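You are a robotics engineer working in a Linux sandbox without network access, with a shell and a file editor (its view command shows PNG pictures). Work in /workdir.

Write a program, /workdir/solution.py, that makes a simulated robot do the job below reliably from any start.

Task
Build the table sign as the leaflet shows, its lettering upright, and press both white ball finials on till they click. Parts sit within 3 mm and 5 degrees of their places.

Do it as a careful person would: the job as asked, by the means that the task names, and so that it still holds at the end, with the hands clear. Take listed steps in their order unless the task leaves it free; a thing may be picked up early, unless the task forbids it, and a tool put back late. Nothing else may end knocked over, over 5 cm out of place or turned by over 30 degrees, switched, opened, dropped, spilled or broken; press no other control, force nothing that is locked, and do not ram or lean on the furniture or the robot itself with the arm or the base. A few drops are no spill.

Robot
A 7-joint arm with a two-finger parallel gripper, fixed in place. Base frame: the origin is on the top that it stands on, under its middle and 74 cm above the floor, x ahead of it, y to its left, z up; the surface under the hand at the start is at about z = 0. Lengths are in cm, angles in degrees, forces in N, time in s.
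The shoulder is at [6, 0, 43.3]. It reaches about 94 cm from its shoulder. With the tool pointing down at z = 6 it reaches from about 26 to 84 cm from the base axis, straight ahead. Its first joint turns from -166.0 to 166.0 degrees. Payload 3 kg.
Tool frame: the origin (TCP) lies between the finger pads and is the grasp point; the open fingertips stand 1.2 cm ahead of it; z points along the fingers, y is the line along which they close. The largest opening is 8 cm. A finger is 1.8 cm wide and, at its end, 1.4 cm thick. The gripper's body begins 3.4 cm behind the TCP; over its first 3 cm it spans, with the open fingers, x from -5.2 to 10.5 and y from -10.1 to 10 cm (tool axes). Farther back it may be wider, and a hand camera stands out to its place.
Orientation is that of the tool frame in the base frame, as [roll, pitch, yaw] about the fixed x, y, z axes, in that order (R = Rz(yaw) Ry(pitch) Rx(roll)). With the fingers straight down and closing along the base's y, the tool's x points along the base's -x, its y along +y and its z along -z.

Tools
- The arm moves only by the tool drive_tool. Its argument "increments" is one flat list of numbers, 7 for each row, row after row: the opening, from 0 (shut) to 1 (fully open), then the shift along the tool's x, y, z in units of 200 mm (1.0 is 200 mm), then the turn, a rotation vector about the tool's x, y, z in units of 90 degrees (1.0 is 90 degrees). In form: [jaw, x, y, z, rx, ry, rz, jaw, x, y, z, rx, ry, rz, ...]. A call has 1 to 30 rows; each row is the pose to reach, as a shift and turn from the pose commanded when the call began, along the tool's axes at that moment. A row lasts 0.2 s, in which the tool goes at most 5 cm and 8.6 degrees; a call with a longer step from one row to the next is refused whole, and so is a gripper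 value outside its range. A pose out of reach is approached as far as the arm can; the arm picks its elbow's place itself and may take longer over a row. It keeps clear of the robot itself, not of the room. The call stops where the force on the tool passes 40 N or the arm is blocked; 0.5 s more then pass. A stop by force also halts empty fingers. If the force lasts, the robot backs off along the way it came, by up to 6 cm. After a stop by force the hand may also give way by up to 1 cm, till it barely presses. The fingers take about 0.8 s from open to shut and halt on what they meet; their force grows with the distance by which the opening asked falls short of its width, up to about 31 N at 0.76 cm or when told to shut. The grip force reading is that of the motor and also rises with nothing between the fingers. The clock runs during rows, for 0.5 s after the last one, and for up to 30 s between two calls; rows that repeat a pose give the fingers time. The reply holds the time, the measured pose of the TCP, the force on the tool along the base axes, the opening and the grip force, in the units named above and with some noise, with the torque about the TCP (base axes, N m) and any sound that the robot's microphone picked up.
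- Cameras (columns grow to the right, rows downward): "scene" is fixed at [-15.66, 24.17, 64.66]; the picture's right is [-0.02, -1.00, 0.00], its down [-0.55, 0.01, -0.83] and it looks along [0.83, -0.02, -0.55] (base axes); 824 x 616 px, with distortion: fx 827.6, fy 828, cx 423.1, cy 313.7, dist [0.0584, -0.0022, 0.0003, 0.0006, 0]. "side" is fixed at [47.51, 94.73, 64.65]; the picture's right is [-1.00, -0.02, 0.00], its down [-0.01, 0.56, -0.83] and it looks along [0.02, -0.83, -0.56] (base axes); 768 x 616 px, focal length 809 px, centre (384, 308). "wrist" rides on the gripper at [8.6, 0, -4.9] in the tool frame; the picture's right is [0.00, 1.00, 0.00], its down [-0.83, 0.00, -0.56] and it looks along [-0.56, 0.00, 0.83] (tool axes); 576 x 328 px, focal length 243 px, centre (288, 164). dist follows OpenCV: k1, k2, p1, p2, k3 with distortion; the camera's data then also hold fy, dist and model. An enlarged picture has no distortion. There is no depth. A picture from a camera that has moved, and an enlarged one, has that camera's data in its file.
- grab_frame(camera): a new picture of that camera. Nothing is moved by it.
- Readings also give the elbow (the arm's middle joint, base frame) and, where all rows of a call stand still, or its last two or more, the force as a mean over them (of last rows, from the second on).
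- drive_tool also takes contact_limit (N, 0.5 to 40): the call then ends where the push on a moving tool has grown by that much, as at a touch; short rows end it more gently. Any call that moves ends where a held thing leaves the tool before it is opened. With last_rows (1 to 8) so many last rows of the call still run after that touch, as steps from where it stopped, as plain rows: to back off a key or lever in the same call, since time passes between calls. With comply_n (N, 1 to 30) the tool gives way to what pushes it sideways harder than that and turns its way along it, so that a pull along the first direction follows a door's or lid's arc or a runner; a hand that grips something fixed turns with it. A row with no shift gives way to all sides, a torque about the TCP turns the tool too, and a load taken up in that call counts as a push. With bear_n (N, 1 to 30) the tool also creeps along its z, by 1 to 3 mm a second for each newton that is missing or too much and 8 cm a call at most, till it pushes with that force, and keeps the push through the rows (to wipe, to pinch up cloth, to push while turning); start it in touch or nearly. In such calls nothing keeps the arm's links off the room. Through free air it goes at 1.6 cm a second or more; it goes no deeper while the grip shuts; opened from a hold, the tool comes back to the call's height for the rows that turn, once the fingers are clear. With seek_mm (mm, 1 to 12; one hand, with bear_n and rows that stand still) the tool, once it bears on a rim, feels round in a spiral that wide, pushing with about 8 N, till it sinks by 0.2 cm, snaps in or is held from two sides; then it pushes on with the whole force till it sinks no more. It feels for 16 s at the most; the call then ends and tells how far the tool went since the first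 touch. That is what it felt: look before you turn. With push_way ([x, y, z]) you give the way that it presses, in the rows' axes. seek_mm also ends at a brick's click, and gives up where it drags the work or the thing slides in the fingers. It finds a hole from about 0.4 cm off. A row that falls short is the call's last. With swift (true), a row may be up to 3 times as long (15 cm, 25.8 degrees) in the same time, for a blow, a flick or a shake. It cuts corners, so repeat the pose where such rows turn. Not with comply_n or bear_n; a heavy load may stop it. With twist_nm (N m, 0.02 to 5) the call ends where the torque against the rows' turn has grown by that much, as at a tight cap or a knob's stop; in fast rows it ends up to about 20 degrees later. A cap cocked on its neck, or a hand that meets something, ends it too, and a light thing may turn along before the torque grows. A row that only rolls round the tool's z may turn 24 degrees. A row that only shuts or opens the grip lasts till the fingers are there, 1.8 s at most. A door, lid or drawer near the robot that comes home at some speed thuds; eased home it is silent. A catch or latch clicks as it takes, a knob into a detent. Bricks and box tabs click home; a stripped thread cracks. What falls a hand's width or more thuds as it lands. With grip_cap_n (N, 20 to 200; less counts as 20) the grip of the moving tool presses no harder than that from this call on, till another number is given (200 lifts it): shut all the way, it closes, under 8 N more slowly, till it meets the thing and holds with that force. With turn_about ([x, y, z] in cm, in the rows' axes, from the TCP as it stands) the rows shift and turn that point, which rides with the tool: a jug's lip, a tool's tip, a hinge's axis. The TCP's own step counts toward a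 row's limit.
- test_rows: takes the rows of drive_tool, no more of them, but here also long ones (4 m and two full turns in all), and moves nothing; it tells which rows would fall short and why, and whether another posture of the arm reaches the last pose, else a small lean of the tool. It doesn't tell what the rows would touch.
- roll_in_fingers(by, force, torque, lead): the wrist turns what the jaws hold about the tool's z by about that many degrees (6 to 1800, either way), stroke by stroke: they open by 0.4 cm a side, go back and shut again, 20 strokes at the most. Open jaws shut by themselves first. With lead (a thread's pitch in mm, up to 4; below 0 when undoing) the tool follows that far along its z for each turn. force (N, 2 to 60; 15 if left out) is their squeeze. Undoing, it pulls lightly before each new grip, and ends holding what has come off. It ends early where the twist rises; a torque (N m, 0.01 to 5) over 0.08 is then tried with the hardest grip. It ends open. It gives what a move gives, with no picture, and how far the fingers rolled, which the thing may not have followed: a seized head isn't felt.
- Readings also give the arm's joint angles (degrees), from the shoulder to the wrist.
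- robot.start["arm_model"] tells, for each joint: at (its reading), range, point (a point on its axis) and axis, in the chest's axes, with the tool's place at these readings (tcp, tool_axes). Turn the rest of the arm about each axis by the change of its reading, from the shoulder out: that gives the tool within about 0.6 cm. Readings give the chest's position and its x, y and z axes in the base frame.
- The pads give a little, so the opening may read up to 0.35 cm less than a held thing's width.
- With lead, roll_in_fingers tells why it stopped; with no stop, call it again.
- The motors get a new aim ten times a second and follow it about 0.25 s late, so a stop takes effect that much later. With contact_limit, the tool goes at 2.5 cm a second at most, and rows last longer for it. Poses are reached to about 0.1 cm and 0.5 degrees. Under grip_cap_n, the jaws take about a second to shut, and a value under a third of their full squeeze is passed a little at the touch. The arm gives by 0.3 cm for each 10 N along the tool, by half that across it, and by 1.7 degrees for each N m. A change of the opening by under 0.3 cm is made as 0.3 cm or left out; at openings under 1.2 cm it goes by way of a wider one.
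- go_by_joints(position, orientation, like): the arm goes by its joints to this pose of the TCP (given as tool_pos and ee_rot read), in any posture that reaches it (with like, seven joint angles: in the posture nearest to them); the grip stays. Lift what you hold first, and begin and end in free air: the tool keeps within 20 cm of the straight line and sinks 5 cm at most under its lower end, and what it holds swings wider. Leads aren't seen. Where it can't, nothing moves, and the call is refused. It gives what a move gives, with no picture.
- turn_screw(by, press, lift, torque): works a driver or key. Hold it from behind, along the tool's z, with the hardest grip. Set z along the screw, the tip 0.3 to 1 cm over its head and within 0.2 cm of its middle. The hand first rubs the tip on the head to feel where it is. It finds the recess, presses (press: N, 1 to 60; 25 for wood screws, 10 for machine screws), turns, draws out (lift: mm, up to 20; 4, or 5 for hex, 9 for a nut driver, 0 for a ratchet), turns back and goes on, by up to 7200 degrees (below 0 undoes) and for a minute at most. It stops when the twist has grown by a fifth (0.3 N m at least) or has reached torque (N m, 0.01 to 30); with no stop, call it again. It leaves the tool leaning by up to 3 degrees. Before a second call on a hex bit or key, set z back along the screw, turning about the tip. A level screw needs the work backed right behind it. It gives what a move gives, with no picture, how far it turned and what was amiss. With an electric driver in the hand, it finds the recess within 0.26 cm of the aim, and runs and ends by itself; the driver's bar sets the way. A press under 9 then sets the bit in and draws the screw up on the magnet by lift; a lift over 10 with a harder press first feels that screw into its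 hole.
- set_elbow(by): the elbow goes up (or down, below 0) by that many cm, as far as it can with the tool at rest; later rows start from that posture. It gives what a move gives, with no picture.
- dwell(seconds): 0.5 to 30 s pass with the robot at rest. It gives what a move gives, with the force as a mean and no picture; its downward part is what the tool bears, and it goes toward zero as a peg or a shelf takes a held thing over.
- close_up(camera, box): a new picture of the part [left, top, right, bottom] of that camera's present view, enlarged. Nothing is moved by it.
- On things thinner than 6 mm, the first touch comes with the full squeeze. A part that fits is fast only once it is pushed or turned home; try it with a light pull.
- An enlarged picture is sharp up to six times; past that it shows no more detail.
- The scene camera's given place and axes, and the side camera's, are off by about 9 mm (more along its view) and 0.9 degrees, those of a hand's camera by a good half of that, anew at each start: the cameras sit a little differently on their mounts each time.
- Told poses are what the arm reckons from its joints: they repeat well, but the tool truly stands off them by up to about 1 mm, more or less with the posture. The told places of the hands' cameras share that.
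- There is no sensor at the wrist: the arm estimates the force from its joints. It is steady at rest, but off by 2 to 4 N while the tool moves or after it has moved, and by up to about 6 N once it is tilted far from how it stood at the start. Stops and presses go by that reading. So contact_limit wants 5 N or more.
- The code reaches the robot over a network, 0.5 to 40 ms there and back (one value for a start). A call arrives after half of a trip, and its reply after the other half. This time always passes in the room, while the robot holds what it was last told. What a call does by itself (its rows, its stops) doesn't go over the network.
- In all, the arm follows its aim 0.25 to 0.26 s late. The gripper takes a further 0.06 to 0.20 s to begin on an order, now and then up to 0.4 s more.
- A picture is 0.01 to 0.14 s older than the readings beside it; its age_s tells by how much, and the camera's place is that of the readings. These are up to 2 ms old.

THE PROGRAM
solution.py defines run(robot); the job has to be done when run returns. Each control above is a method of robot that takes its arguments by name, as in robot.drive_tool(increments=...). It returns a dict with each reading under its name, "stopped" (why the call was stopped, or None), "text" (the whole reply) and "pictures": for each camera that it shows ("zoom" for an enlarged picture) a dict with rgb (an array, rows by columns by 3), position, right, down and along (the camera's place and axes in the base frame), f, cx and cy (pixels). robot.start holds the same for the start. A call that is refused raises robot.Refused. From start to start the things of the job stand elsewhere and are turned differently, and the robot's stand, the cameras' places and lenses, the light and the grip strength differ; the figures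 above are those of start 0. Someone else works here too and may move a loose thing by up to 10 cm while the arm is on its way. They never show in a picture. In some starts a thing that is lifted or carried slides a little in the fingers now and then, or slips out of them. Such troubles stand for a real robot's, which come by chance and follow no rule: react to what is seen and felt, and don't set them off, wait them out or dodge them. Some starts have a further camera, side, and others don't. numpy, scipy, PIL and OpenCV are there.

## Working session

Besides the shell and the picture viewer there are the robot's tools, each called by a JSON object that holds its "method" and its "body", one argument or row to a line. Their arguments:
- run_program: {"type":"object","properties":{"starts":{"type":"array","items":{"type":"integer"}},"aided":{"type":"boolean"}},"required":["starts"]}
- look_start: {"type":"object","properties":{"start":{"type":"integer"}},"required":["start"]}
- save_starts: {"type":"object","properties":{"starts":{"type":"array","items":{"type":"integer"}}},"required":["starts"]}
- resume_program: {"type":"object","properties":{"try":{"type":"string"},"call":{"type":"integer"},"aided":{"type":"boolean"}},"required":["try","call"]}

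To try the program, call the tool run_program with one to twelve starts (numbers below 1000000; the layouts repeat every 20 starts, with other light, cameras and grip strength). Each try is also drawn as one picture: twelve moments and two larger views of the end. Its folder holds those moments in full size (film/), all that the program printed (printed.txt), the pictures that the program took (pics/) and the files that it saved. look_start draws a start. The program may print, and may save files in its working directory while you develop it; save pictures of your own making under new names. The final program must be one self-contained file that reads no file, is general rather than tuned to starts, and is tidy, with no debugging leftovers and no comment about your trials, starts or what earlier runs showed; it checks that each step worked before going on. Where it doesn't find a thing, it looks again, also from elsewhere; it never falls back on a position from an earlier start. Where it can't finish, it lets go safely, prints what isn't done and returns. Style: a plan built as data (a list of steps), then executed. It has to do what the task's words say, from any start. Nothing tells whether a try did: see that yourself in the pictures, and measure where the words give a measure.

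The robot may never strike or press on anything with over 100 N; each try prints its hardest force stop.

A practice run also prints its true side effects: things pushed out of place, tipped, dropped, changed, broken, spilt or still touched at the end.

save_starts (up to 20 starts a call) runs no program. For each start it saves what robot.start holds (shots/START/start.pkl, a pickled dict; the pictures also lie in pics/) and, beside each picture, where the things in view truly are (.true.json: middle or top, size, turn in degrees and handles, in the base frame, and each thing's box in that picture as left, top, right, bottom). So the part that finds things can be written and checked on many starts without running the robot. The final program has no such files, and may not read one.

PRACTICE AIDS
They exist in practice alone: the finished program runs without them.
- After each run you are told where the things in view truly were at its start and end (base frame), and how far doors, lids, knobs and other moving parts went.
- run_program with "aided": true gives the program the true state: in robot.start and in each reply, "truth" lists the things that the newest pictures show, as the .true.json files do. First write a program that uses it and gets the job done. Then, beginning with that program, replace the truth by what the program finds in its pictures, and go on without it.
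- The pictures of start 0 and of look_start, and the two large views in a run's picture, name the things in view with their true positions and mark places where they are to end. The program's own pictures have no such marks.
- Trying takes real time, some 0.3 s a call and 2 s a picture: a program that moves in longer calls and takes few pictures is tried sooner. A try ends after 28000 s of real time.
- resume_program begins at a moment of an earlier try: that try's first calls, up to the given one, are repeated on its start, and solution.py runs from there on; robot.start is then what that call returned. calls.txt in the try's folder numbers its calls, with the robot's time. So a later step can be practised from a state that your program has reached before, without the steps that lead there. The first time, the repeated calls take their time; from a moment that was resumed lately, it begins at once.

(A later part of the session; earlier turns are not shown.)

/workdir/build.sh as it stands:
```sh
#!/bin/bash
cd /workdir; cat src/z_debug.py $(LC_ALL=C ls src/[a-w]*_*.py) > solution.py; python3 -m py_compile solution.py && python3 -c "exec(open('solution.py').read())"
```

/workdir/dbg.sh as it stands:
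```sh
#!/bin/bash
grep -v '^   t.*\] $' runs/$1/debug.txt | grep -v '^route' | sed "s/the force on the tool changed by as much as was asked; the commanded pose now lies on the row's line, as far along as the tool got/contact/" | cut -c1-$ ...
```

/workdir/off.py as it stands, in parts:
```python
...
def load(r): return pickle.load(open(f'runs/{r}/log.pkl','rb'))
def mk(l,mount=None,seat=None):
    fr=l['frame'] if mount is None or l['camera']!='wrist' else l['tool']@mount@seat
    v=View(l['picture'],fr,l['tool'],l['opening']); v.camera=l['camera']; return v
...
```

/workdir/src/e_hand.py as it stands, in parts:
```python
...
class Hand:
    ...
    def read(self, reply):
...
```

```bash
cd /workdir; cat src/h_space.py src/i_scout.py src/z_debug.py; cat x8.py
```

```text
# ---------------------------------------------------------------- finding room for the arm

def upright_tool(position, yaw, tilt=0.0):
    """Fingers down, the camera toward yaw; a tilt swings the fingers toward the camera's side."""
    return flat(*position, yaw) @ pose(turn=(180, 0, 0)) @ pose(turn=(0, tilt, 0))


def between(stops, step):
    """Postures from the first stop through all others, at most step degrees apart."""
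    stops = np.array(stops, float)
    return np.vstack([np.linspace(a, b, int(np.abs(b - a).max() / step) + 2)[1:] for a, b in zip(stops, stops[1:])])


def balls_of(part):
    """A held part as balls in the tool frame."""
    points = part.shape.points[::max(1, len(part.shape.points) // 60)]
    return np.c_[carry(part.frame, points), np.full(len(points), 0.3)]


class Space:
    """Knows what stands where, and how much room a posture leaves."""

    MARGIN = 17.0

    def __init__(self, arm):
        self.arm = arm
        self.parts = [Part("plinth", PLINTH, np.eye(4)), Part("mast", MAST, np.eye(4))]
        self.sites = []
        self.random, self.setbacks = np.random.default_rng(0), 0

    def standing(self):
        return [part for part in self.parts if not part.held]

    def fence(self):
        """The arm stays near the robot and the places of the job: walls may stand beyond."""
        ring = lathe([(self.MARGIN, 0)])[:, :2]
        sites = np.vstack([self.arm.base[:2] + 0.7 * ring, *self.sites])
        return ConvexHull((sites[:, None] + ring).reshape(-1, 2)).equations

    def room(self, joints, opening, target=None, load=None):
        """The least gap in each posture. The fingers may touch the target."""
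        tools, points, _ = self.arm.chain(joints)
        balls = hand_balls(opening) if load is None else np.vstack([hand_balls(opening), balls_of(load)])
        centres = np.einsum("nij,bj->nbi", tools[:, :3, :3], balls[:, :3]) + tools[:, None, :3, 3]
        links = [points[:, 4] + share * (points[:, 3] - points[:, 4]) for share in (0, 0.25, 0.5)]
        links.append(tools[:, :3, 3] - 22 * tools[:, :3, 2])
        centres = np.concatenate([centres, np.stack(links, axis=1)], axis=1)
        radii = np.r_[balls[:, 3], np.full(len(links), 7.0)]
        bulky = np.r_[(balls[:, 2] < -4) & (balls[:, 3] > 1), np.ones(len(links), bool)]
        fence = self.fence()
        gaps = np.minimum(centres[..., 2], -(centres[..., :2] @ fence[:, :2].T + fence[:, 2]).max(-1)) - radii
        if target is not None:
            gaps[:, ~bulky] = np.inf
        for part in self.standing():
            local = carry(inverse(part.frame), centres)
            near = (norm(local - part.shape.middle) - radii < part.shape.radius + 4) & (bulky | (part is not target))
            gaps[near] = np.minimum(gaps[near], part.shape.distance(local[near]) - (near * radii)[near])
        return gaps.min(1)

    def costs(self, tools, opening, target=None):
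        """A cost for each way of doing something, given as a short run of tool poses.

        After setbacks, tighter ways count too, and some chance keeps one that failed from being chosen again.
        """
        total, joints = np.zeros(len(tools)), None
        for poses in np.swapaxes(tools, 0, 1):
            joints, miss = self.arm.solve(poses, joints)
            cost = self.arm.strain(joints, miss)
            fine = cost < 1000
            gap = self.room(joints[fine], opening, target) if fine.any() else np.zeros(0)
            cost[fine] += 8 * np.maximum(1 - gap / 3, 0) ** 2 + np.where(gap < 0.25 - 0.07 * self.setbacks, 500, 0)
            total = np.maximum(total, cost)
        return total + self.random.uniform(0, 2 * self.setbacks, len(total))

    def hidden(self, cameras, point, target=None):
        """From which of the camera poses other things hide the point."""
        others = [part for part in self.standing() if part is not target]
        return blocked(point, np.array(cameras)[:, :3, 3], others)

    def ascent(self, joints, tool, height):
        """Postures that take the tool straight up to the height."""
        rise = height - tool[2, 3]
        lifts = [raised(tool, rise * share) for share in (0.35, 0.7, 1)]
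        return [joints, *(self.arm.solve(lifts, joints)[0] if rise > 0.5 else ())]

    def chord(self, one, two):
        """Postures between two others that keep the tool on a straight line."""
        joints = np.linspace(one, two, 5)
        tools = self.arm.chain(joints)[0]
        tools[:, :3, 3] = np.linspace(tools[0, :3, 3], tools[-1, :3, 3], 5)
        return list(self.arm.solve(tools, joints)[0][1:-1])

    def route(self, start, tool, goal, opening, load):
        """Tool poses that lead from the posture start to the pose goal, over everything in between."""
        end, _ = self.arm.solve([goal])
        hang = 1.5 if load is None else max(1.5, tool[2, 3] - carry(load.at(tool), load.shape.corners)[:, 2].min())
        near = norm(goal[:2, 3] - tool[:2, 3]) < 4 and np.abs(end[0] - start).max() < 60
        best = None
        for level, straight in itertools.product(([0] if near else []) + [20, 25, 30, 36], (False, True)):
            out, back = self.ascent(start, tool, level + hang), self.ascent(end[0], goal, level + hang)
            stops = out + (self.chord(out[-1], back[-1]) if straight else []) + back[::-1]
            joints = between(stops, 1.0)
            gaps = self.room(np.vstack([start, joints[::2], end]), opening, load=load)
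            lack = min(2.5, gaps[0] - 0.3, gaps[-1] - 0.3) - gaps.min()
            if best is None or lack < best[0]:
                best = lack, gaps.min(), joints
            if lack <= 0:
                break
        debug("route level", level, "lack %.1f gap %.1f" % best[:2], end.round().tolist())  # DEBUG
        if best[0] > 0 and best[1] < 0.5:
            raise Trouble("there is no free way for the arm")
        return thinned([tool, *self.arm.chain(best[2])[0][:-1], goal])


def thinned(path):
    """Keeps as few poses of a dense path as the rows allow, closer together at both ends."""
    lengths = [max(norm(m[:3, 3]) / 3.6, norm(turn_of(m)) / 6.8) for m in map(lambda a, b: inverse(a) @ b, path, path[1:])]
    marks = np.r_[0, np.cumsum(lengths) + 1e-6 * np.arange(1, len(path))]
    count = int(np.ceil(marks[-1])) + 2
    speeds = np.minimum(1, 0.4 * np.minimum(np.arange(1, count + 1), np.arange(count, 0, -1)))
    poses = []
    for index in np.interp(np.cumsum(speeds) / speeds.sum() * marks[-1], marks, np.arange(len(path))):
        k = min(int(index), len(path) - 2)
        move = inverse(path[k]) @ path[k + 1]
        poses.append(path[k] @ pose(move[:3, 3] * (index - k), turn_of(move) * (index - k)))
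    return poses


# ---------------------------------------------------------------- getting about and looking

SURVEY_HEIGHT, SIDE_VIEW_HEIGHT = 42.0, 34.0
FEASIBLE = 100.0
"""Costs below this are within the arm's reach and keep clear of everything."""


def on_table(shift, turn):
    """The spread of a thing that stands level at a known height."""
    return shift, shift, 0.02, 0.01, 0.01, turn


class Scout:
    """Moves the arm about in free air, and finds and measures things."""

    def __init__(self, robot):
        self.hand, self.arm = Hand(robot), Arm(robot.start)
        self.eyes, self.space = Eyes(robot, self.hand), Space(self.arm)
        self.space.sites.append(self.hand.tool[:2, 3])
        self.bearing = heading(self.hand.tool[:3, 3] - self.arm.base)
        self.overviews, self.missing = [], []

    def named(self, name):
        return [part for part in self.space.parts if part.name == name]

    def load(self):
        return next((part for part in self.space.parts if part.held), None)

    def sign(self):
        return self.named("foot") + [part for part in self.space.parts if part.mounted]

    def lose(self, part):
        """Notes that a part has to be looked for, near where it was last thought to be."""
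        part.frame, part.held, part.mounted = part.at(self.hand.tool), False, False
        self.space.parts.remove(part)
        self.missing.append(part)

    def check_grip(self):
        part = self.load()
        if part and self.hand.opening < BOARD_THICKNESS / 2:
            self.lose(part)
            raise Trouble(f"the {part.name} is not in the fingers")

    def rise(self, height):
        if self.hand.tool[2, 3] < height - 1:
            self.hand.go(raised(self.hand.aim, height - self.hand.aim[2, 3]))
        self.hand.rest()

    def unfold(self):
        """Brings the elbow on top, which the planned postures count on.

        An arm that reaches round the stand's mast gets past it by standing up straight.
        """
        def swing(joints):
            return self.hand.swing(self.arm.chain(joints[None])[0][0], joints)

        self.rise(SURVEY_HEIGHT)
        end = self.arm.solve([self.vantage(self.bearing, 38)])[0][0]
        if not swing(end):
            turn, lean, twist = self.hand.joints[:3]
            tall = [(*shoulder, 15, 0, 20, 0) for shoulder in ((turn, lean, twist), (turn, -5, twist), (end[0], -5, 0))]
            if not all(swing(joints) for joints in between([self.hand.joints, *tall, end], 30)):
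                raise Trouble("the arm cannot get its elbow on top")

    def travel(self, goal):
        hand = self.hand
        for tried in range(2):
            if tried or abs(np.sin(np.radians(hand.joints[1])) * hand.joints[2]) > 25:
                self.unfold()
            there = hand.drive(self.space.route(hand.joints, hand.aim, goal, hand.opening, self.load()))
            stopped = hand.stopped
            hand.rest()
            self.check_grip()
            if there:
                hand.go(goal)
                return hand.rest()
            if stopped and "force" in stopped:
                break
        raise Trouble(f"the arm did not get there ({stopped})")

    def visit(self, goal):
        """Goes to a pose that is only one of several to look from. Tells whether the arm got there."""
        try:
            self.travel(goal)
        except Trouble:
            return False
        return True

    def pictures(self, part, *spots, slack=0.7):
        """Enlarged pictures of some spots on a part, or of all of it."""
        frame = part.at(self.hand.tool)
        TAG[0] = part.name + ("-held" if part.held else "")  # DEBUG
        views = [self.eyes.close(carry(frame, spot), slack) for spot in spots or [part.shape.corners]]
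        return [view for view in views if view]

    def compare(self, parts, views, spread, search=True):
        others = [part for part in self.space.parts if part not in parts] + fingers(self.hand.opening)
        match = fit(parts, views, spread, others, (0, 0, 0.4) if parts[0].held else parts[0].middle(), search)
        search and debug("fit", [p.name for p in parts], "held" * parts[0].held, "q %.2f" % match.quality, np.round((match.change @ parts[0].frame - parts[0].frame)[:3, 3], 2), np.round(turn_of(match.change), 1), "->", show((self.hand.tool if parts[0].held else np.eye(4)) @ match.change @ parts[0].frame), "n%d L%d" % (match.count, len(LOG)))  # DEBUG
        return match

    def measure(self, parts, views, spread, least=0.6):
        """Moves the parts to where the views show them. Tells whether they do show them."""
        match = self.compare(parts, views, spread)
        if match.quality >= least:
            for part in parts:
                part.frame = match.change @ part.frame
        return match.quality >= least

    def calibrate(self):
        """Learns how the wrist camera sits, from its view of the fingers."""
        hand, eyes = self.hand, self.eyes
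        hand.set_opening(MAX_OPENING)
        eyes.mount = np.eye(4)
        views = [view for finger in fingers(hand.opening) for view in self.pictures(finger, finger.shape.solids[0], slack=0.5)]
        match = fit(fingers(hand.opening, FINGER_LINES), views, (0.6, 0.4, 0.6, 0.5, 0.5, 0.5), (), eyes.seat[:3, 3])
        debug("mount q", match.quality)  # DEBUG
        eyes.mount = inverse(match.change)
        return match.quality > 0.8

    def vantage(self, bearing, radius, turn=0, tilt=10):
        """A high pose from which the wrist camera looks outward over the table."""
        bearing = np.clip(bearing, -112, 112)
        outward = flat(0, 0, 0, bearing)[:3, 0]
        self.space.sites.append((self.arm.base + (radius - 4) * outward)[:2])
        return upright_tool(self.arm.base + radius * outward + UP * SURVEY_HEIGHT, bearing + 180 + turn, tilt)

    def overhead(self, point, turn=0):
        """A high pose from which the wrist camera looks down at a point."""
        way = point[:2] - self.arm.base[:2]
        return self.vantage(heading(way), np.clip(norm(way) - 4, 30, 64), turn, 22)

    def tour(self, near=None):
        """Moves from one vantage to the next and yields the view from each."""
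        def stops():
            if near is not None:
                yield from (self.overhead(near, turn) for turn in (0, 80, -80))
            yield from (self.vantage(self.bearing + aside, 38, -aside / 2) for aside in (0, -28, 28))
            for part in self.named("rack") + self.named("easel") + self.named("foot"):
                yield from (self.overhead(part.middle(), turn) for turn in (70, -70))
            yield from (self.vantage(self.bearing + aside, 34) for aside in (-60, 60, -100, 100))

        for goal in stops():
            if self.space.costs([[goal]], self.hand.opening)[0] < FEASIBLE and self.visit(goal):
                TAG[0] = "wide"  # DEBUG
                yield self.eyes.whole()

    def around(self, point, take):
        """Aims the camera at a point from three sides, and returns the views that take gives there."""
        yaws, tilts = np.array(list(itertools.product(range(0, 360, 20), (-6, 6, 20)))).T
        tools = []
        for yaw, tilt in zip(yaws, tilts):
            camera = upright_tool((0, 0, 0), yaw, tilt) @ self.eyes.seat
            eye = point + camera[:3, 2] * (SIDE_VIEW_HEIGHT - point[2]) / camera[2, 2]
            tools.append(upright_tool(eye - camera[:3, 3], yaw, tilt))
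        costs = self.space.costs([[tool] for tool in tools], self.hand.opening) + tilts / 3
        costs += 40 * self.space.hidden([tool @ self.eyes.seat for tool in tools], point)
        views = []
        while len(views) < 3 and costs.min() < FEASIBLE:
            best = costs.argmin()
            if self.visit(tools[best]):
                TAG[0] = "around"  # DEBUG
                views.append(take())
                costs += 30 * np.maximum(1 - np.abs(wrap(yaws - yaws[best])) / 110, 0)
            costs[best] = np.inf
        return views

    def spots(self, name, view, least, moved=()):
        """The likeliest places of a thing in a view, leaving out those where something else is known to be."""
        others = [part for part in self.space.standing() if part not in moved]
        found = spot(PATTERNS[name], [view], self.arm.base, 92)
        for frame, score in itertools.islice(found, 8):
            top = carry(frame, UP[None] * PATTERNS[name].outlines[0][0])
            if score > least and not any(part.hides(view.eye, top, 0)[0] for part in others):
                debug("spot", name, show(frame), round(score, 2))  # DEBUG
                yield frame

    def sightings(self, name, view, least):
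        """Yields what looks like a thing in the view from where the hand stands, and also in an enlarged picture."""
        for frame in itertools.islice(self.spots(name, view, 0.62 if name == "finial" else 0.45), 3):
            parts = [Part(label, shape, frame @ place) for label, shape, place in GROUPS[name]]
            points = np.vstack([carry(part.frame, part.shape.corners) for part in parts])
            if view.shows(view.project(points)).mean() > 0.6:
                views = [self.eyes.close(points, 1.5)]
                if self.measure(parts, views, on_table(0.4, 0.01 if name == "finial" else 2.5), least):
                    yield parts, views

    def recognise(self, name, view):
        """Takes note of one more thing of a kind, if the view shows one."""
        for parts, views in self.sightings(name, view, 0.7):
            self.space.parts += parts
            self.space.sites.append(parts[0].middle()[:2])
            for post in parts[1:] if name == "rack" else ():
                self.check_groove(post, views)
            return True
        return False

    def check_groove(self, post, views):
        """Turns the post round if the views fit that better. Tells whether it did."""
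        ways = [post.frame, post.frame @ flat(0, 0, 0, 180)]
        qualities = []
        for post.frame in ways:
            qualities.append(self.compare([post], views, on_table(0.1, 0.5)).quality)
        turned = qualities[1] > qualities[0]
        post.frame = ways[int(turned)]
        return turned

    def find_leaflets(self, views):
        for frame, _ in itertools.islice(spot(PATTERNS["leaflet"], views, self.arm.base, 115), 4):
            leaflet = Part("leaflet", LEAFLET, frame)
            if self.measure([leaflet], views, on_table(1.2, 2), 0.55):
                if all(norm((leaflet.frame - other.frame)[:2, 3]) > 20 for other in self.named("leaflet")):
                    self.space.parts.append(leaflet)

    def survey(self):
        """Finds the foot, both stands with what they hold, and the leaflets."""
        scene = self.eyes.whole("scene")
        sight = scene.eye - scene.frame[:3, 2] * scene.eye[2] / scene.frame[2, 2]
        foot = next(self.spots("foot", scene, 0.58), pose(sight))
        self.bearing = heading(foot[:3, 3] - self.arm.base)
        self.unfold()
        self.overviews, unseen = [], ["fingers"]
        for view in self.tour():
            if not self.overviews:
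                if not self.calibrate():
                    continue
                view = self.eyes.whole()
            self.overviews.append(view)
            unseen = [name for name in ("foot", "rack", "easel") if not (self.named(name) or self.recognise(name, view))]
            if len(self.overviews) >= 3 and not unseen:
                self.find_leaflets(self.overviews)
                if self.named("leaflet") or len(self.overviews) > 6:
                    return
        raise Trouble(f"the {' and the '.join(unseen or ['leaflet'])} could not be seen")

    def find_finials(self):
        for view in itertools.chain([self.eyes.whole()], self.tour()):
            self.overviews.append(view)
            while len(self.named("finial")) < 2 and self.recognise("finial", view):
                pass
            if len(self.named("finial")) == 2:
                return
        raise Trouble("not both finials could be seen")

    def find_sign(self):
        """Finds the foot, with all that it carries, after it was moved."""
        sign = self.sign()
        old = [part.frame for part in sign]
        for view in self.tour(sign[0].middle()):
            for frame in itertools.islice(self.spots("foot", view, 0.4, sign), 2):
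                if frame[:3, 0] @ old[0][:3, 0] < 0:
                    frame = frame @ flat(0, 0, 0, 180)
                for part, was in zip(sign, old):
                    part.frame = frame @ inverse(old[0]) @ was
                if self.measure(sign, self.pictures(sign[0], slack=2), on_table(0.4, 2.5), 0.7):
                    return self.space.sites.append(frame[:2, 3])
                for part, was in zip(sign, old):
                    part.frame = was
        raise Trouble("the foot could not be found again")

    def table_tint(self):
        steps = np.arange(-20, 21, 2.0)
        points = box(steps, steps, [0])[None] + self.named("foot")[0].frame[:3, 3]
        return np.nanmedian([view.tint_at(points) for view in self.overviews])

    def leads(self, part, likely):
        """Yields sets of guesses at the pose of a missing part, each set about one place: the likely poses first."""
        near = part.middle()
        yield from ([frame] for frame in likely if norm(frame[:2, 3] - near[:2]) < 5)
        if part.name == "finial":
            for view in self.tour(near):
                middles = [parts[0].middle() for parts, _ in self.sightings("finial", view, 0.45)]
                yield from map(ball_guesses, middles)
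        if part.name == "post":
            for aside in (np.zeros(3), *lathe([(18, 0)])[::6]):
                middle = near * (1, 1, 0) + aside + 3 * UP
                views = self.around(middle, self.eyes.whole)
                if len(views) > 1:
                    yield from itertools.starmap(post_guesses, rods(views, middle, self.table_tint() + 0.75, self.space.parts))

    def register(self, part, views):
        """Takes out each view's small error of aim, so that all show the part where it is thought to be."""
        for view in views:
            change = self.compare([part], [view], on_table(0.3, 0.01)).change
            view.centre = view.centre + view.project(carry(change, part.middle())) - view.project(part.middle())

    def examine(self, part, guesses):
        """Looks at a place from three sides, and gives the part the pose that explains most of the edges there."""
        def rate(guess, spread, search):
            match = self.compare([guess], views, spread, search)
            guess.frame = match.change @ guess.frame
            return (match.quality - 0.45) * match.count, match.quality

        guesses = [Part(part.name, part.shape, frame) for frame in guesses]
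        points = np.vstack([carry(guess.frame, part.shape.corners) for guess in guesses])
        views = self.around(guesses[0].middle(), lambda: self.eyes.close(points, 1.5))
        if part.name == "finial":
            self.register(guesses[0], views)
            guesses.sort(key=lambda guess: rate(guess, (0.06, 0.06, 0.06, 6, 6, 6), False))
        else:
            guesses.sort(key=lambda guess: rate(guess, (1, 1, 1, 5, 5, 8), True))
        ratings = {}
        for guess in guesses[-3:]:
            self.register(guess, views)
            ratings[guess] = rate(guess, (0.05, 0.05, 0.05, 3, 3, 3), True)
        best = max(ratings, key=ratings.get)
        debug("EXAMINED", part.name, "q %.2f" % ratings[best][1], best.middle().round(2), "lean %.0f" % lean_of(best.frame), [(round(lean_of(g.frame)), round(r[0])) for g, r in ratings.items()], truth(part.name))  # DEBUG
        if ratings[best][1] >= 0.7:
            part.frame = best.frame
        return ratings[best][1] >= 0.7
LOG = []
def debug(*a):
    with open("debug.txt", "a") as f: print(*a, file=f)
def logged(view):
    LOG.append(dict(picture=view.picture, camera=view.camera, tool=view.tool, frame=view.frame, opening=view.opening, tag=TAG[0]))
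    return view
TAG = [""]
def save_log():
    import pickle
    pickle.dump(LOG, open("log.pkl", "wb"))
ROBOT = []
def start_debug(robot):
    ROBOT.append(robot)
def truth(name, cam="wrist"):
    robot = ROBOT[0]
    if "truth" not in robot.start: return ""
    name = dict(board="chalk").get(name, name)
    return [(t["name"].split()[-1][-5:], t["centre"], t["yaw"], t["tilt"]) for t in robot.grab_frame(camera=cam)["truth"] if name in t["name"] and "letter" not in t["name"]]
def show(f): return np.round(f[:3, 3], 2).tolist(), np.round(turn_of(f), 1).tolist()

# deliberate drops, to practise the recovery
DROPS = {"post": 1, "finial": 1}
_bring = Builder.bring
def bring(self, part):
    if DROPS.get(part.name):
        DROPS[part.name] -= 1
        rnd = np.random.default_rng(int(abs(ROBOT[0].start["tool_pos"][0]) * 100) + len(LOG))
        hand = self.hand
        way = (self.named("foot")[0].frame[:3, 3] - part.home[:3, 3]) * (1, 1, 0)
        low = lowest(part.at(hand.tool), part.shape.corners)
        hand.go(raised(hand.aim, 20 - low))
        hand.go(shifted(hand.aim, way * rnd.uniform(0.1, 0.6)))
        hand.go(hand.aim @ pose(turn=(0, rnd.uniform(-9, 9), 0)))
        v = unit(way) * 1.5
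        hand.jaw = 0.4
        hand.drive([shifted(hand.aim, v * k) for k in (1, 2, 3)])
        hand.set_opening(0)
        ROBOT[0].dwell(seconds=1.5)
        debug("DROPPED", truth(part.name, "scene"))
        self.check_grip()
    return _bring(self, part)
Builder.bring = bring
```

```bash
cd /workdir; ./build.sh; cat acc2.py; cat t6.py; cat off.py; cat ev.py; cat chk.py; cat sub.py; ./dbg.sh 016_start19 250 | grep -E "DROPPED|EXAMINED|set aside|free spot|room for|TROUBLE" | head -30
```

```text
exec(open('/workdir/acc.py').read().split("if __name__")[0])
class R: pass
def world(k):
    r=R(); r.start=pickle.load(open(f'shots/{k}/start.pkl','rb')); T=truthof(k); b=Builder(r); sp=b.space; get=lambda n:[t for t in T if n in t['name']]
    f=get('foot')[0]; F=flat(*f['centre'][:2],0,f['yaw'])
    P=get('post'); c=get('chalk')[0]; Rk=flat(*np.mean([p['centre'][:2] for p in P],0),0,P[0]['yaw']); E=flat(*c['centre'][:2],0,c['yaw'])
    for n,fr in (('foot',F),('rack',Rk),('easel',E)): sp.parts+=[Part(l,s,fr@p) for l,s,p in GROUPS[n]]; sp.sites.append(fr[:2,3])
    for t in get('finial'): sp.parts.append(Part('finial',BALL,flat(*t['centre'][:2]))); sp.sites.append(np.array(t['centre'][:2]))
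    sp.parts+=[Part('leaflet',LEAFLET,flat(*t['centre'][:2],0,t['yaw'])) for t in get('leaflet')]
    return b
if __name__=='__main__':
  for k in range(20):
    b=world(k); out=[]; t0=time.time()
    for ball in b.named('finial'):
        o=[]
        for sp in (b.space,b.foreseen()):
            w=b.ways_to_take(ball,sp); o.append('%d/%.0f'%(sum(x[0]<30 for x in w),min([x[0] for x in w],default=999)))
        out.append((ball.frame[:2,3].tolist(),o))
    print(k,out,'%.1f'%(time.time()-t0),flush=True)
exec(open('/workdir/acc2.py').read().split("if __name__=='__main__':\n  for k in range(20):\n    b=")[0])
for k,i in ((19,1),(14,0),(6,0)):
    b=world(k); ball=b.named('finial')[i]; sp=b.foreseen()
    tools,c0=zip(*grips_on(ball)); tools=np.array(tools)
    j,miss=b.arm.solve(tools); st=b.arm.strain(j,miss); gap=sp.room(j,3.6,ball); hid=sp.hidden([raised(t,6)@b.eyes.seat for t in tools],ball.middle(),ball)
    print('layout',k)
    for n in np.argsort(-(np.minimum(gap,1)-(st>100)*9))[:8]:
        t=tools[n]; gs={}
        for p in sp.standing():
            s2=copy.copy(sp); s2.parts=[p]; gs[p.name]=min(gs.get(p.name,99),s2.room(j[n:n+1],3.6,ball)[0])
        print('  yaw %4.0f tilt %3.0f off %s strain %.1f gap %.2f hid %d'%(heading(t[:3,0]),-np.degrees(np.arcsin(-t[2,0])),carry(inverse(t),ball.middle()).round(2),st[n],gap[n],hid[n]),j[n].round(),{a:round(g,1) for a,g in gs.items() if g<1.5})
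import glob,pickle,os
_src=''.join(open(f).read() for f in ['src/z_debug.py']+sorted(glob.glob('src/[a-w]*_*.py')))
exec(compile(_src,'all','exec'))
def debug(*a): pass
from scipy.optimize import least_squares
from mont import mont
RUNS=['006_start5']+['007_start%d'%k for k in (0,2,3,8,9,10,11,18,27)]
def load(r): return pickle.load(open(f'runs/{r}/log.pkl','rb'))
def mk(l,mount=None,seat=None):
    fr=l['frame'] if mount is None or l['camera']!='wrist' else l['tool']@mount@seat
    v=View(l['picture'],fr,l['tool'],l['opening']); v.camera=l['camera']; return v
def draw(view,parts,blockers=(),gain=1.5,im=None,col=(0,255,0)):
    if im is None: im=cv2.convertScaleAbs(view.rgb[...,::-1].copy(),alpha=gain)
    px=trace(parts,np.eye(4),np.zeros(3),view,blockers)[0]
    for u in px: im[int(u[1]),int(u[0])]=col; im[int(u[1]),int(u[0])-1]=col
    return im
np.set_printoptions(suppress=True,linewidth=200,precision=3)
import sys,glob,re,ast,numpy as np
for d in sorted(glob.glob(f'runs/{sys.argv[1]}_start*')):
    print('##',d[5:])
    last=None
    for l in open(d+'/debug.txt'):
        if l.startswith('=====') and '[(' in l:
            T=ast.literal_eval(l[l.index('[('):]); step=l[6:l.index('[(')]
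            if last:
                for t in T:
                    same=[u for u in last if u[0]==t[0]]
                    if same and t[1][2]<3 and min(np.linalg.norm(np.subtract(t[1],u[1])) for u in same)>0.25 and len(same)>=sum(u[0]==t[0] for u in T): print('  moved before',step,t,same)
            last=T
        m=re.match(r"fit \['(\w+)'\] held q ([\d.]+) \[(.*?)\] \[(.*?)\]",l)
        if m:
            dd=np.array(m[3].split(),float); t=np.array(m[4].split(),float)
            if abs(dd).max()>0.25 or abs(t).max()>1.5 or float(m[2])<0.68: print('  ',l.strip()[:110])
        if l.startswith(('LOST','TROUBLE','NOT SEEN')): print('  ',l.strip()[:int(sys.argv[2]) if len(sys.argv)>2 else 90])
        if 'left the tool' in l or 'thud' in l or 'out of reach' in l or 'passe' in l: print('  ',l.strip()[:200])
import sys,glob,ast,numpy as np
for d in sorted(glob.glob(f'runs/{sys.argv[1]}_start*')):
    ls=[l for l in open(d+'/debug.txt') if l.startswith('=====') and '[(' in l]
    l=ls[-1]; T=ast.literal_eval(l[l.index('[('):])
    f=[t for t in T if t[0]=='foot'][0]; P=[t for t in T if t[0]=='post']
    a=np.radians(f[2]); R=np.array([[np.cos(a),np.sin(a)],[-np.sin(a),np.cos(a)]])
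    out=[]
    for t in T:
        if t[0] in('post','board','inial'):
            p=R@(np.subtract(t[1],f[1])[:2]); x=dict(post=6.65,board=0,inial=7.15)[t[0]]*np.sign(p[0]); z=dict(post=8.7,board=9.2,inial=16.1)[t[0]]
            out.append('%s%+d(%.2f %.2f %.1f t%d)'%(t[0][0],np.sign(x),p[0]-x,p[1],t[1][2]-z,t[3]))
    print(d[5:],l[6:14],*out)
def sub(p,a,b):
    s=open(p).read(); assert s.count(a)==1,(p,a,s.count(a)); open(p,'w').write(s.replace(a,b))
def cut(p,a,b,new):
    s=open(p).read(); i=s.index(a); j=len(s) if b is None else s.index(b,i); open(p,'w').write(s[:i]+new+s[j:])
room for ball ([24.09, 36.2, -0.0], [0.0, -0.0, 0.0]) 2
room for ball ([32.47, 57.2, -0.0], [0.0, -0.0, -0.0]) 467
DROPPED [('post', [15.3, 67.5, 8.0], 0.0, 0), ('post', [15.8, 48.6, 0.9], 0.0, 90)]
TROUBLE the post is not in the fingers [('foot', [9.6, 42.2, 1.6], -58.0, 0), ('post', [15.3, 67.5, 8.0], 0.0, 0), ('post', [15.8, 48.6, 0.9], 0.0, 90), ('board', [27.5, 32.0, 7.2], -90.0, 0), ('inial', [32.4, 57.4, 1.1], -10.0, 0), ('inial', [24.0, 
EXAMINED post q 0.93 [15.84 48.56  0.79] lean 90 [(90, 412), (90, 506), (90, 564)] [('post', [15.3, 67.5, 8.0], 0.0, 0), ('post', [15.8, 48.6, 0.9], 0.0, 90)]
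free spot [-5. 36.  0.] 11.712457664072755 1.0
TROUBLE the hand has no room to move the post [('foot', [9.6, 42.2, 1.6], -58.0, 0), ('post', [15.3, 67.5, 8.0], 0.0, 0), ('post', [15.8, 48.6, 0.9], 0.0, 90), ('board', [27.5, 32.0, 7.2], -90.0, 0), ('inial', [32.4, 57.4, 1.1], -10.0, 0), ('inial', 
free spot [-5. 36.  0.] 11.712457664072755 1.0
TROUBLE the hand has no room to move the post [('foot', [9.6, 42.2, 1.6], -58.0, 0), ('post', [15.3, 67.5, 8.0], 0.0, 0), ('post', [15.8, 48.6, 0.9], 0.0, 90), ('board', [27.5, 32.0, 7.2], -90.0, 0), ('inial', [32.4, 57.4, 1.1], -10.0, 0), ('inial', 
free spot [-5. 36.  0.] 11.712457664072755 1.0
TROUBLE the hand has no room to move the post [('foot', [9.6, 42.2, 1.6], -58.0, 0), ('post', [15.3, 67.5, 8.0], 0.0, 0), ('post', [15.8, 48.6, 0.9], 0.0, 90), ('board', [27.5, 32.0, 7.2], -90.0, 0), ('inial', [32.4, 57.4, 1.1], -10.0, 0), ('inial', 
free spot [-5. 36.  0.] 11.712457664072755 1.0
TROUBLE the hand has no room to move the post [('foot', [9.6, 42.2, 1.6], -58.0, 0), ('post', [15.3, 67.5, 8.0], 0.0, 0), ('post', [15.8, 48.6, 0.9], 0.0, 90), ('board', [27.5, 32.0, 7.2], -90.0, 0), ('inial', [32.4, 57.4, 1.1], -10.0, 0), ('inial', 
free spot [-5. 36.  0.] 11.712457664072755 1.0
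TROUBLE the hand has no room to move the post [('foot', [9.6, 42.2, 1.6], -58.0, 0), ('post', [15.3, 67.5, 8.0], 0.0, 0), ('post', [15.8, 48.6, 0.9], 0.0, 90), ('board', [27.5, 32.0, 7.2], -90.0, 0), ('inial', [32.4, 57.4, 1.1], -10.0, 0), ('inial', 
```

```bash
cd /workdir; for s in 19 7 12; do ./dbg.sh 016_start$s 200 | grep -B3 -m1 "EXAMINED post"; done; ./dbg.sh 016_start3 200 | grep -E "DROPPED|EXAMINED|set aside|free spot|room for|TROUBLE" | head -20 | cut -c1-150
```

```text
fit ['post']  q 0.96 [ 0.01 -0.   -0.01] [-0. -0. -0.] -> ([15.82, 55.85, 0.79], [90.0, 0.4, -0.2]) n328 L24
fit ['post']  q 0.90 [-0.01 -0.   -0.01] [-0.  0. -0.] -> ([15.81, 55.86, 0.79], [90.0, 0.4, -0.2]) n434 L24
fit ['post']  q 0.93 [ 0.01 -0.   -0.01] [-0.1 -0.  -0.1] -> ([15.82, 55.86, 0.79], [90.0, 0.4, -0.2]) n1175 L24
EXAMINED post q 0.93 [15.84 48.56  0.79] lean 90 [(90, 412), (90, 506), (90, 564)] [('post', [15.3, 67.5, 8.0], 0.0, 0), ('post', [15.8, 48.6, 0.9], 0.0, 90)]
fit ['post']  q 0.53 [ 0.05 -0.04 -0.  ] [-0. -0.  0.] -> ([36.42, -36.8, 12.36], [63.0, 80.3, 5.0]) n383 L24
fit ['post']  q 0.02 [ 0.02 -0.01 -0.  ] [-0.  0. -0.] -> ([36.39, -36.76, 12.37], [63.0, 80.3, 5.0]) n340 L24
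fit ['post']  q 0.20 [-0.    0.   -0.02] [-0.1 -0.1  0. ] -> ([36.37, -36.75, 12.34], [62.9, 80.2, 4.9]) n1056 L24
EXAMINED post q 0.20 [ 42.24 -40.81  10.84] lean 102 [(102, -277), (77, -332), (102, -261)] [('post', [36.9, -65.6, 8.0], -135.0, 0), ('post', [22.7, -71.5, 0.9], -51.0, 90)]
fit ['post']  q 0.93 [-0.08  0.   -0.02] [-0.  0.  0.] -> ([11.38, 64.82, 1.21], [-0.3, -90.7, -0.2]) n416 L25
fit ['post']  q 0.68 [-0.16 -0.15 -0.01] [ 0.  0. -0.] -> ([11.3, 64.66, 1.22], [-0.3, -90.7, -0.2]) n421 L25
fit ['post']  q 0.81 [-0.   -0.02 -0.09] [ 0.2  0.7 -0.2] -> ([11.46, 64.8, 1.14], [-0.3, -90.0, -0.5]) n1207 L25
EXAMINED post q 0.81 [ 4.16 64.86  1.13] lean 90 [(90, 101), (90, 391), (90, 439)] [('post', [4.1, 64.9, 1.1], 180.0, 90), ('post', [21.7, 72.5, 8.0], 0.0, 0)]
room for ball ([14.26, 40.86, -0.0], [0.0, -0.0, 0.0]) 639
room for ball ([22.02, 47.51, -0.0], [-0.0, -0.0, -0.0]) 534
DROPPED [('post', [15.3, 67.5, 8.0], 0.0, 0), ('post', [33.4, 67.2, 4.3], -177.0, 90)]
TROUBLE the post is not in the fingers [('foot', [30.7, 64.5, 1.6], 93.0, 0), ('post', [15.3, 67.5, 8.0], 0.0, 0), ('post', [33.4, 67.2, 4.3], -177.0,
EXAMINED post q 0.92 [33.38 67.18  4.23] lean 90 [(90, 119), (90, 428), (90, 462)] [('post', [15.3, 67.5, 8.0], 0.0, 0), ('post', [33.4, 67.2, 4.3], -
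free spot [42. 54.  0.] -1.6868401546705871 0.7604166666666666
set aside 113 pick slant 0 put slant 80 lean 90 -> 10
EXAMINED post q 0.85 [40.21 52.96  7.22] lean 0 [(0, 330)] [('post', [15.3, 67.5, 8.0], 0.0, 0), ('post', [40.3, 53.0, 7.3], 30.0, 0)]
DROPPED [('inial', [14.3, 40.9, 1.1], -5.0, 0), ('inial', [25.6, 54.1, 1.2], 155.0, 89)]
TROUBLE the finial is not in the fingers [('foot', [30.7, 64.5, 1.6], 93.0, 0), ('post', [31.0, 57.9, 8.7], -86.0, 0), ('post', [30.3, 71.2, 8.7], 93.
EXAMINED finial q 0.82 [25.57 54.12  1.12] lean 89 [(89, 93), (89, 95), (88, 94)] [('inial', [14.3, 40.9, 1.1], -5.0, 0), ('inial', [25.6, 54.1, 1.2],
free spot [42. 54.  0.] -1.6868401546705871 0.7604166666666666
TROUBLE the hand has no room to move the finial [('foot', [30.7, 64.5, 1.6], 93.0, 0), ('post', [31.0, 57.9, 8.7], -86.0, 0), ('post', [30.3, 71.2, 8.
free spot [42. 54.  0.] -1.6868401546705871 0.7604166666666666
TROUBLE the hand has no room to move the finial [('foot', [30.7, 64.5, 1.6], 93.0, 0), ('post', [31.0, 57.9, 8.7], -86.0, 0), ('post', [30.3, 71.2, 8.
free spot [42. 54.  0.] -1.6868401546705871 0.7604166666666666
TROUBLE the hand has no room to move the finial [('foot', [30.7, 64.5, 1.6], 93.0, 0), ('post', [31.0, 57.9, 8.7], -86.0, 0), ('post', [30.3, 71.2, 8.
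free spot [42. 54.  0.] -1.6868401546705871 0.7604166666666666
TROUBLE the hand has no room to move the finial [('foot', [30.7, 64.5, 1.6], 93.0, 0), ('post', [31.0, 57.9, 8.7], -86.0, 0), ('post', [30.3, 71.2, 8.
free spot [42. 54.  0.] -1.6868401546705871 0.7604166666666666
```

```bash
cd /workdir; cat mont.py; cat > t7.py <<'E'
exec(open('off.py').read())
import sys
ims=[]
for r in sys.argv[1:]:
    L=load(r); V=[mk(l) for l in L[:24] if l['tag'] in('wide','') and l['picture']['f']<300 and l['camera']=='wrist']
    print(r,len(V),[(l['tag'],l['camera'],round(l['picture']['f'])) for l in L[:16]])
    for v in V[:4]:
        t=v.tint; m=np.median(t[200:]); 
        im=cv2.convertScaleAbs(v.rgb[...,::-1].copy(),alpha=1.3)
        ims+=[im,cv2.applyColorMap(np.clip((t-np.percentile(t,20))*200+100,0,255).astype(np.uint8),cv2.COLORMAP_JET)]
cv2.imwrite('tmp/a.png',np.vstack([np.hstack(ims[i:i+2]) for i in range(0,len(ims),2)]))
E
python3 t7.py 016_start3
```

```text
import sys, cv2, numpy as np
def mont(files, out, cols=2, w=None):
    ims=[cv2.imread(f) if isinstance(f,str) else f for f in files]
    if w: ims=[cv2.resize(i,(w,int(i.shape[0]*w/i.shape[1])),interpolation=cv2.INTER_AREA) for i in ims]
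    H=max(i.shape[0] for i in ims); W=max(i.shape[1] for i in ims)
    rows=(len(ims)+cols-1)//cols
    M=np.zeros((rows*H,cols*W,3),np.uint8)
    for k,i in enumerate(ims):
        r,c=divmod(k,cols); M[r*H:r*H+i.shape[0],c*W:c*W+i.shape[1]]=i
        if isinstance(files[k],str):
            cv2.putText(M,files[k].split('/')[-1][:-4],(c*W+4,r*H+14),0,0.45,(0,255,255),1)
    cv2.imwrite(out,M)
if __name__=='__main__':
    mont(sys.argv[4:],sys.argv[1],int(sys.argv[2]),int(sys.argv[3]) or None)
016_start3 4 [('', 'scene', 828), ('wide', 'wrist', 243), ('finger-held', 'wrist', 887), ('finger-held', 'wrist', 887), ('finger-held', 'wrist', 243), ('finger-held', 'wrist', 887), ('finger-held', 'wrist', 928), ('finger-held', 'wrist', 758), ('wide', 'wrist', 243), ('wide', 'wrist', 243), ('wide', 'wrist', 243), ('wide', 'wrist', 1452), ('wide', 'wrist', 1452), ('post', 'wrist', 607), ('post', 'wrist', 962), ('post-held', 'wrist', 396)]
```

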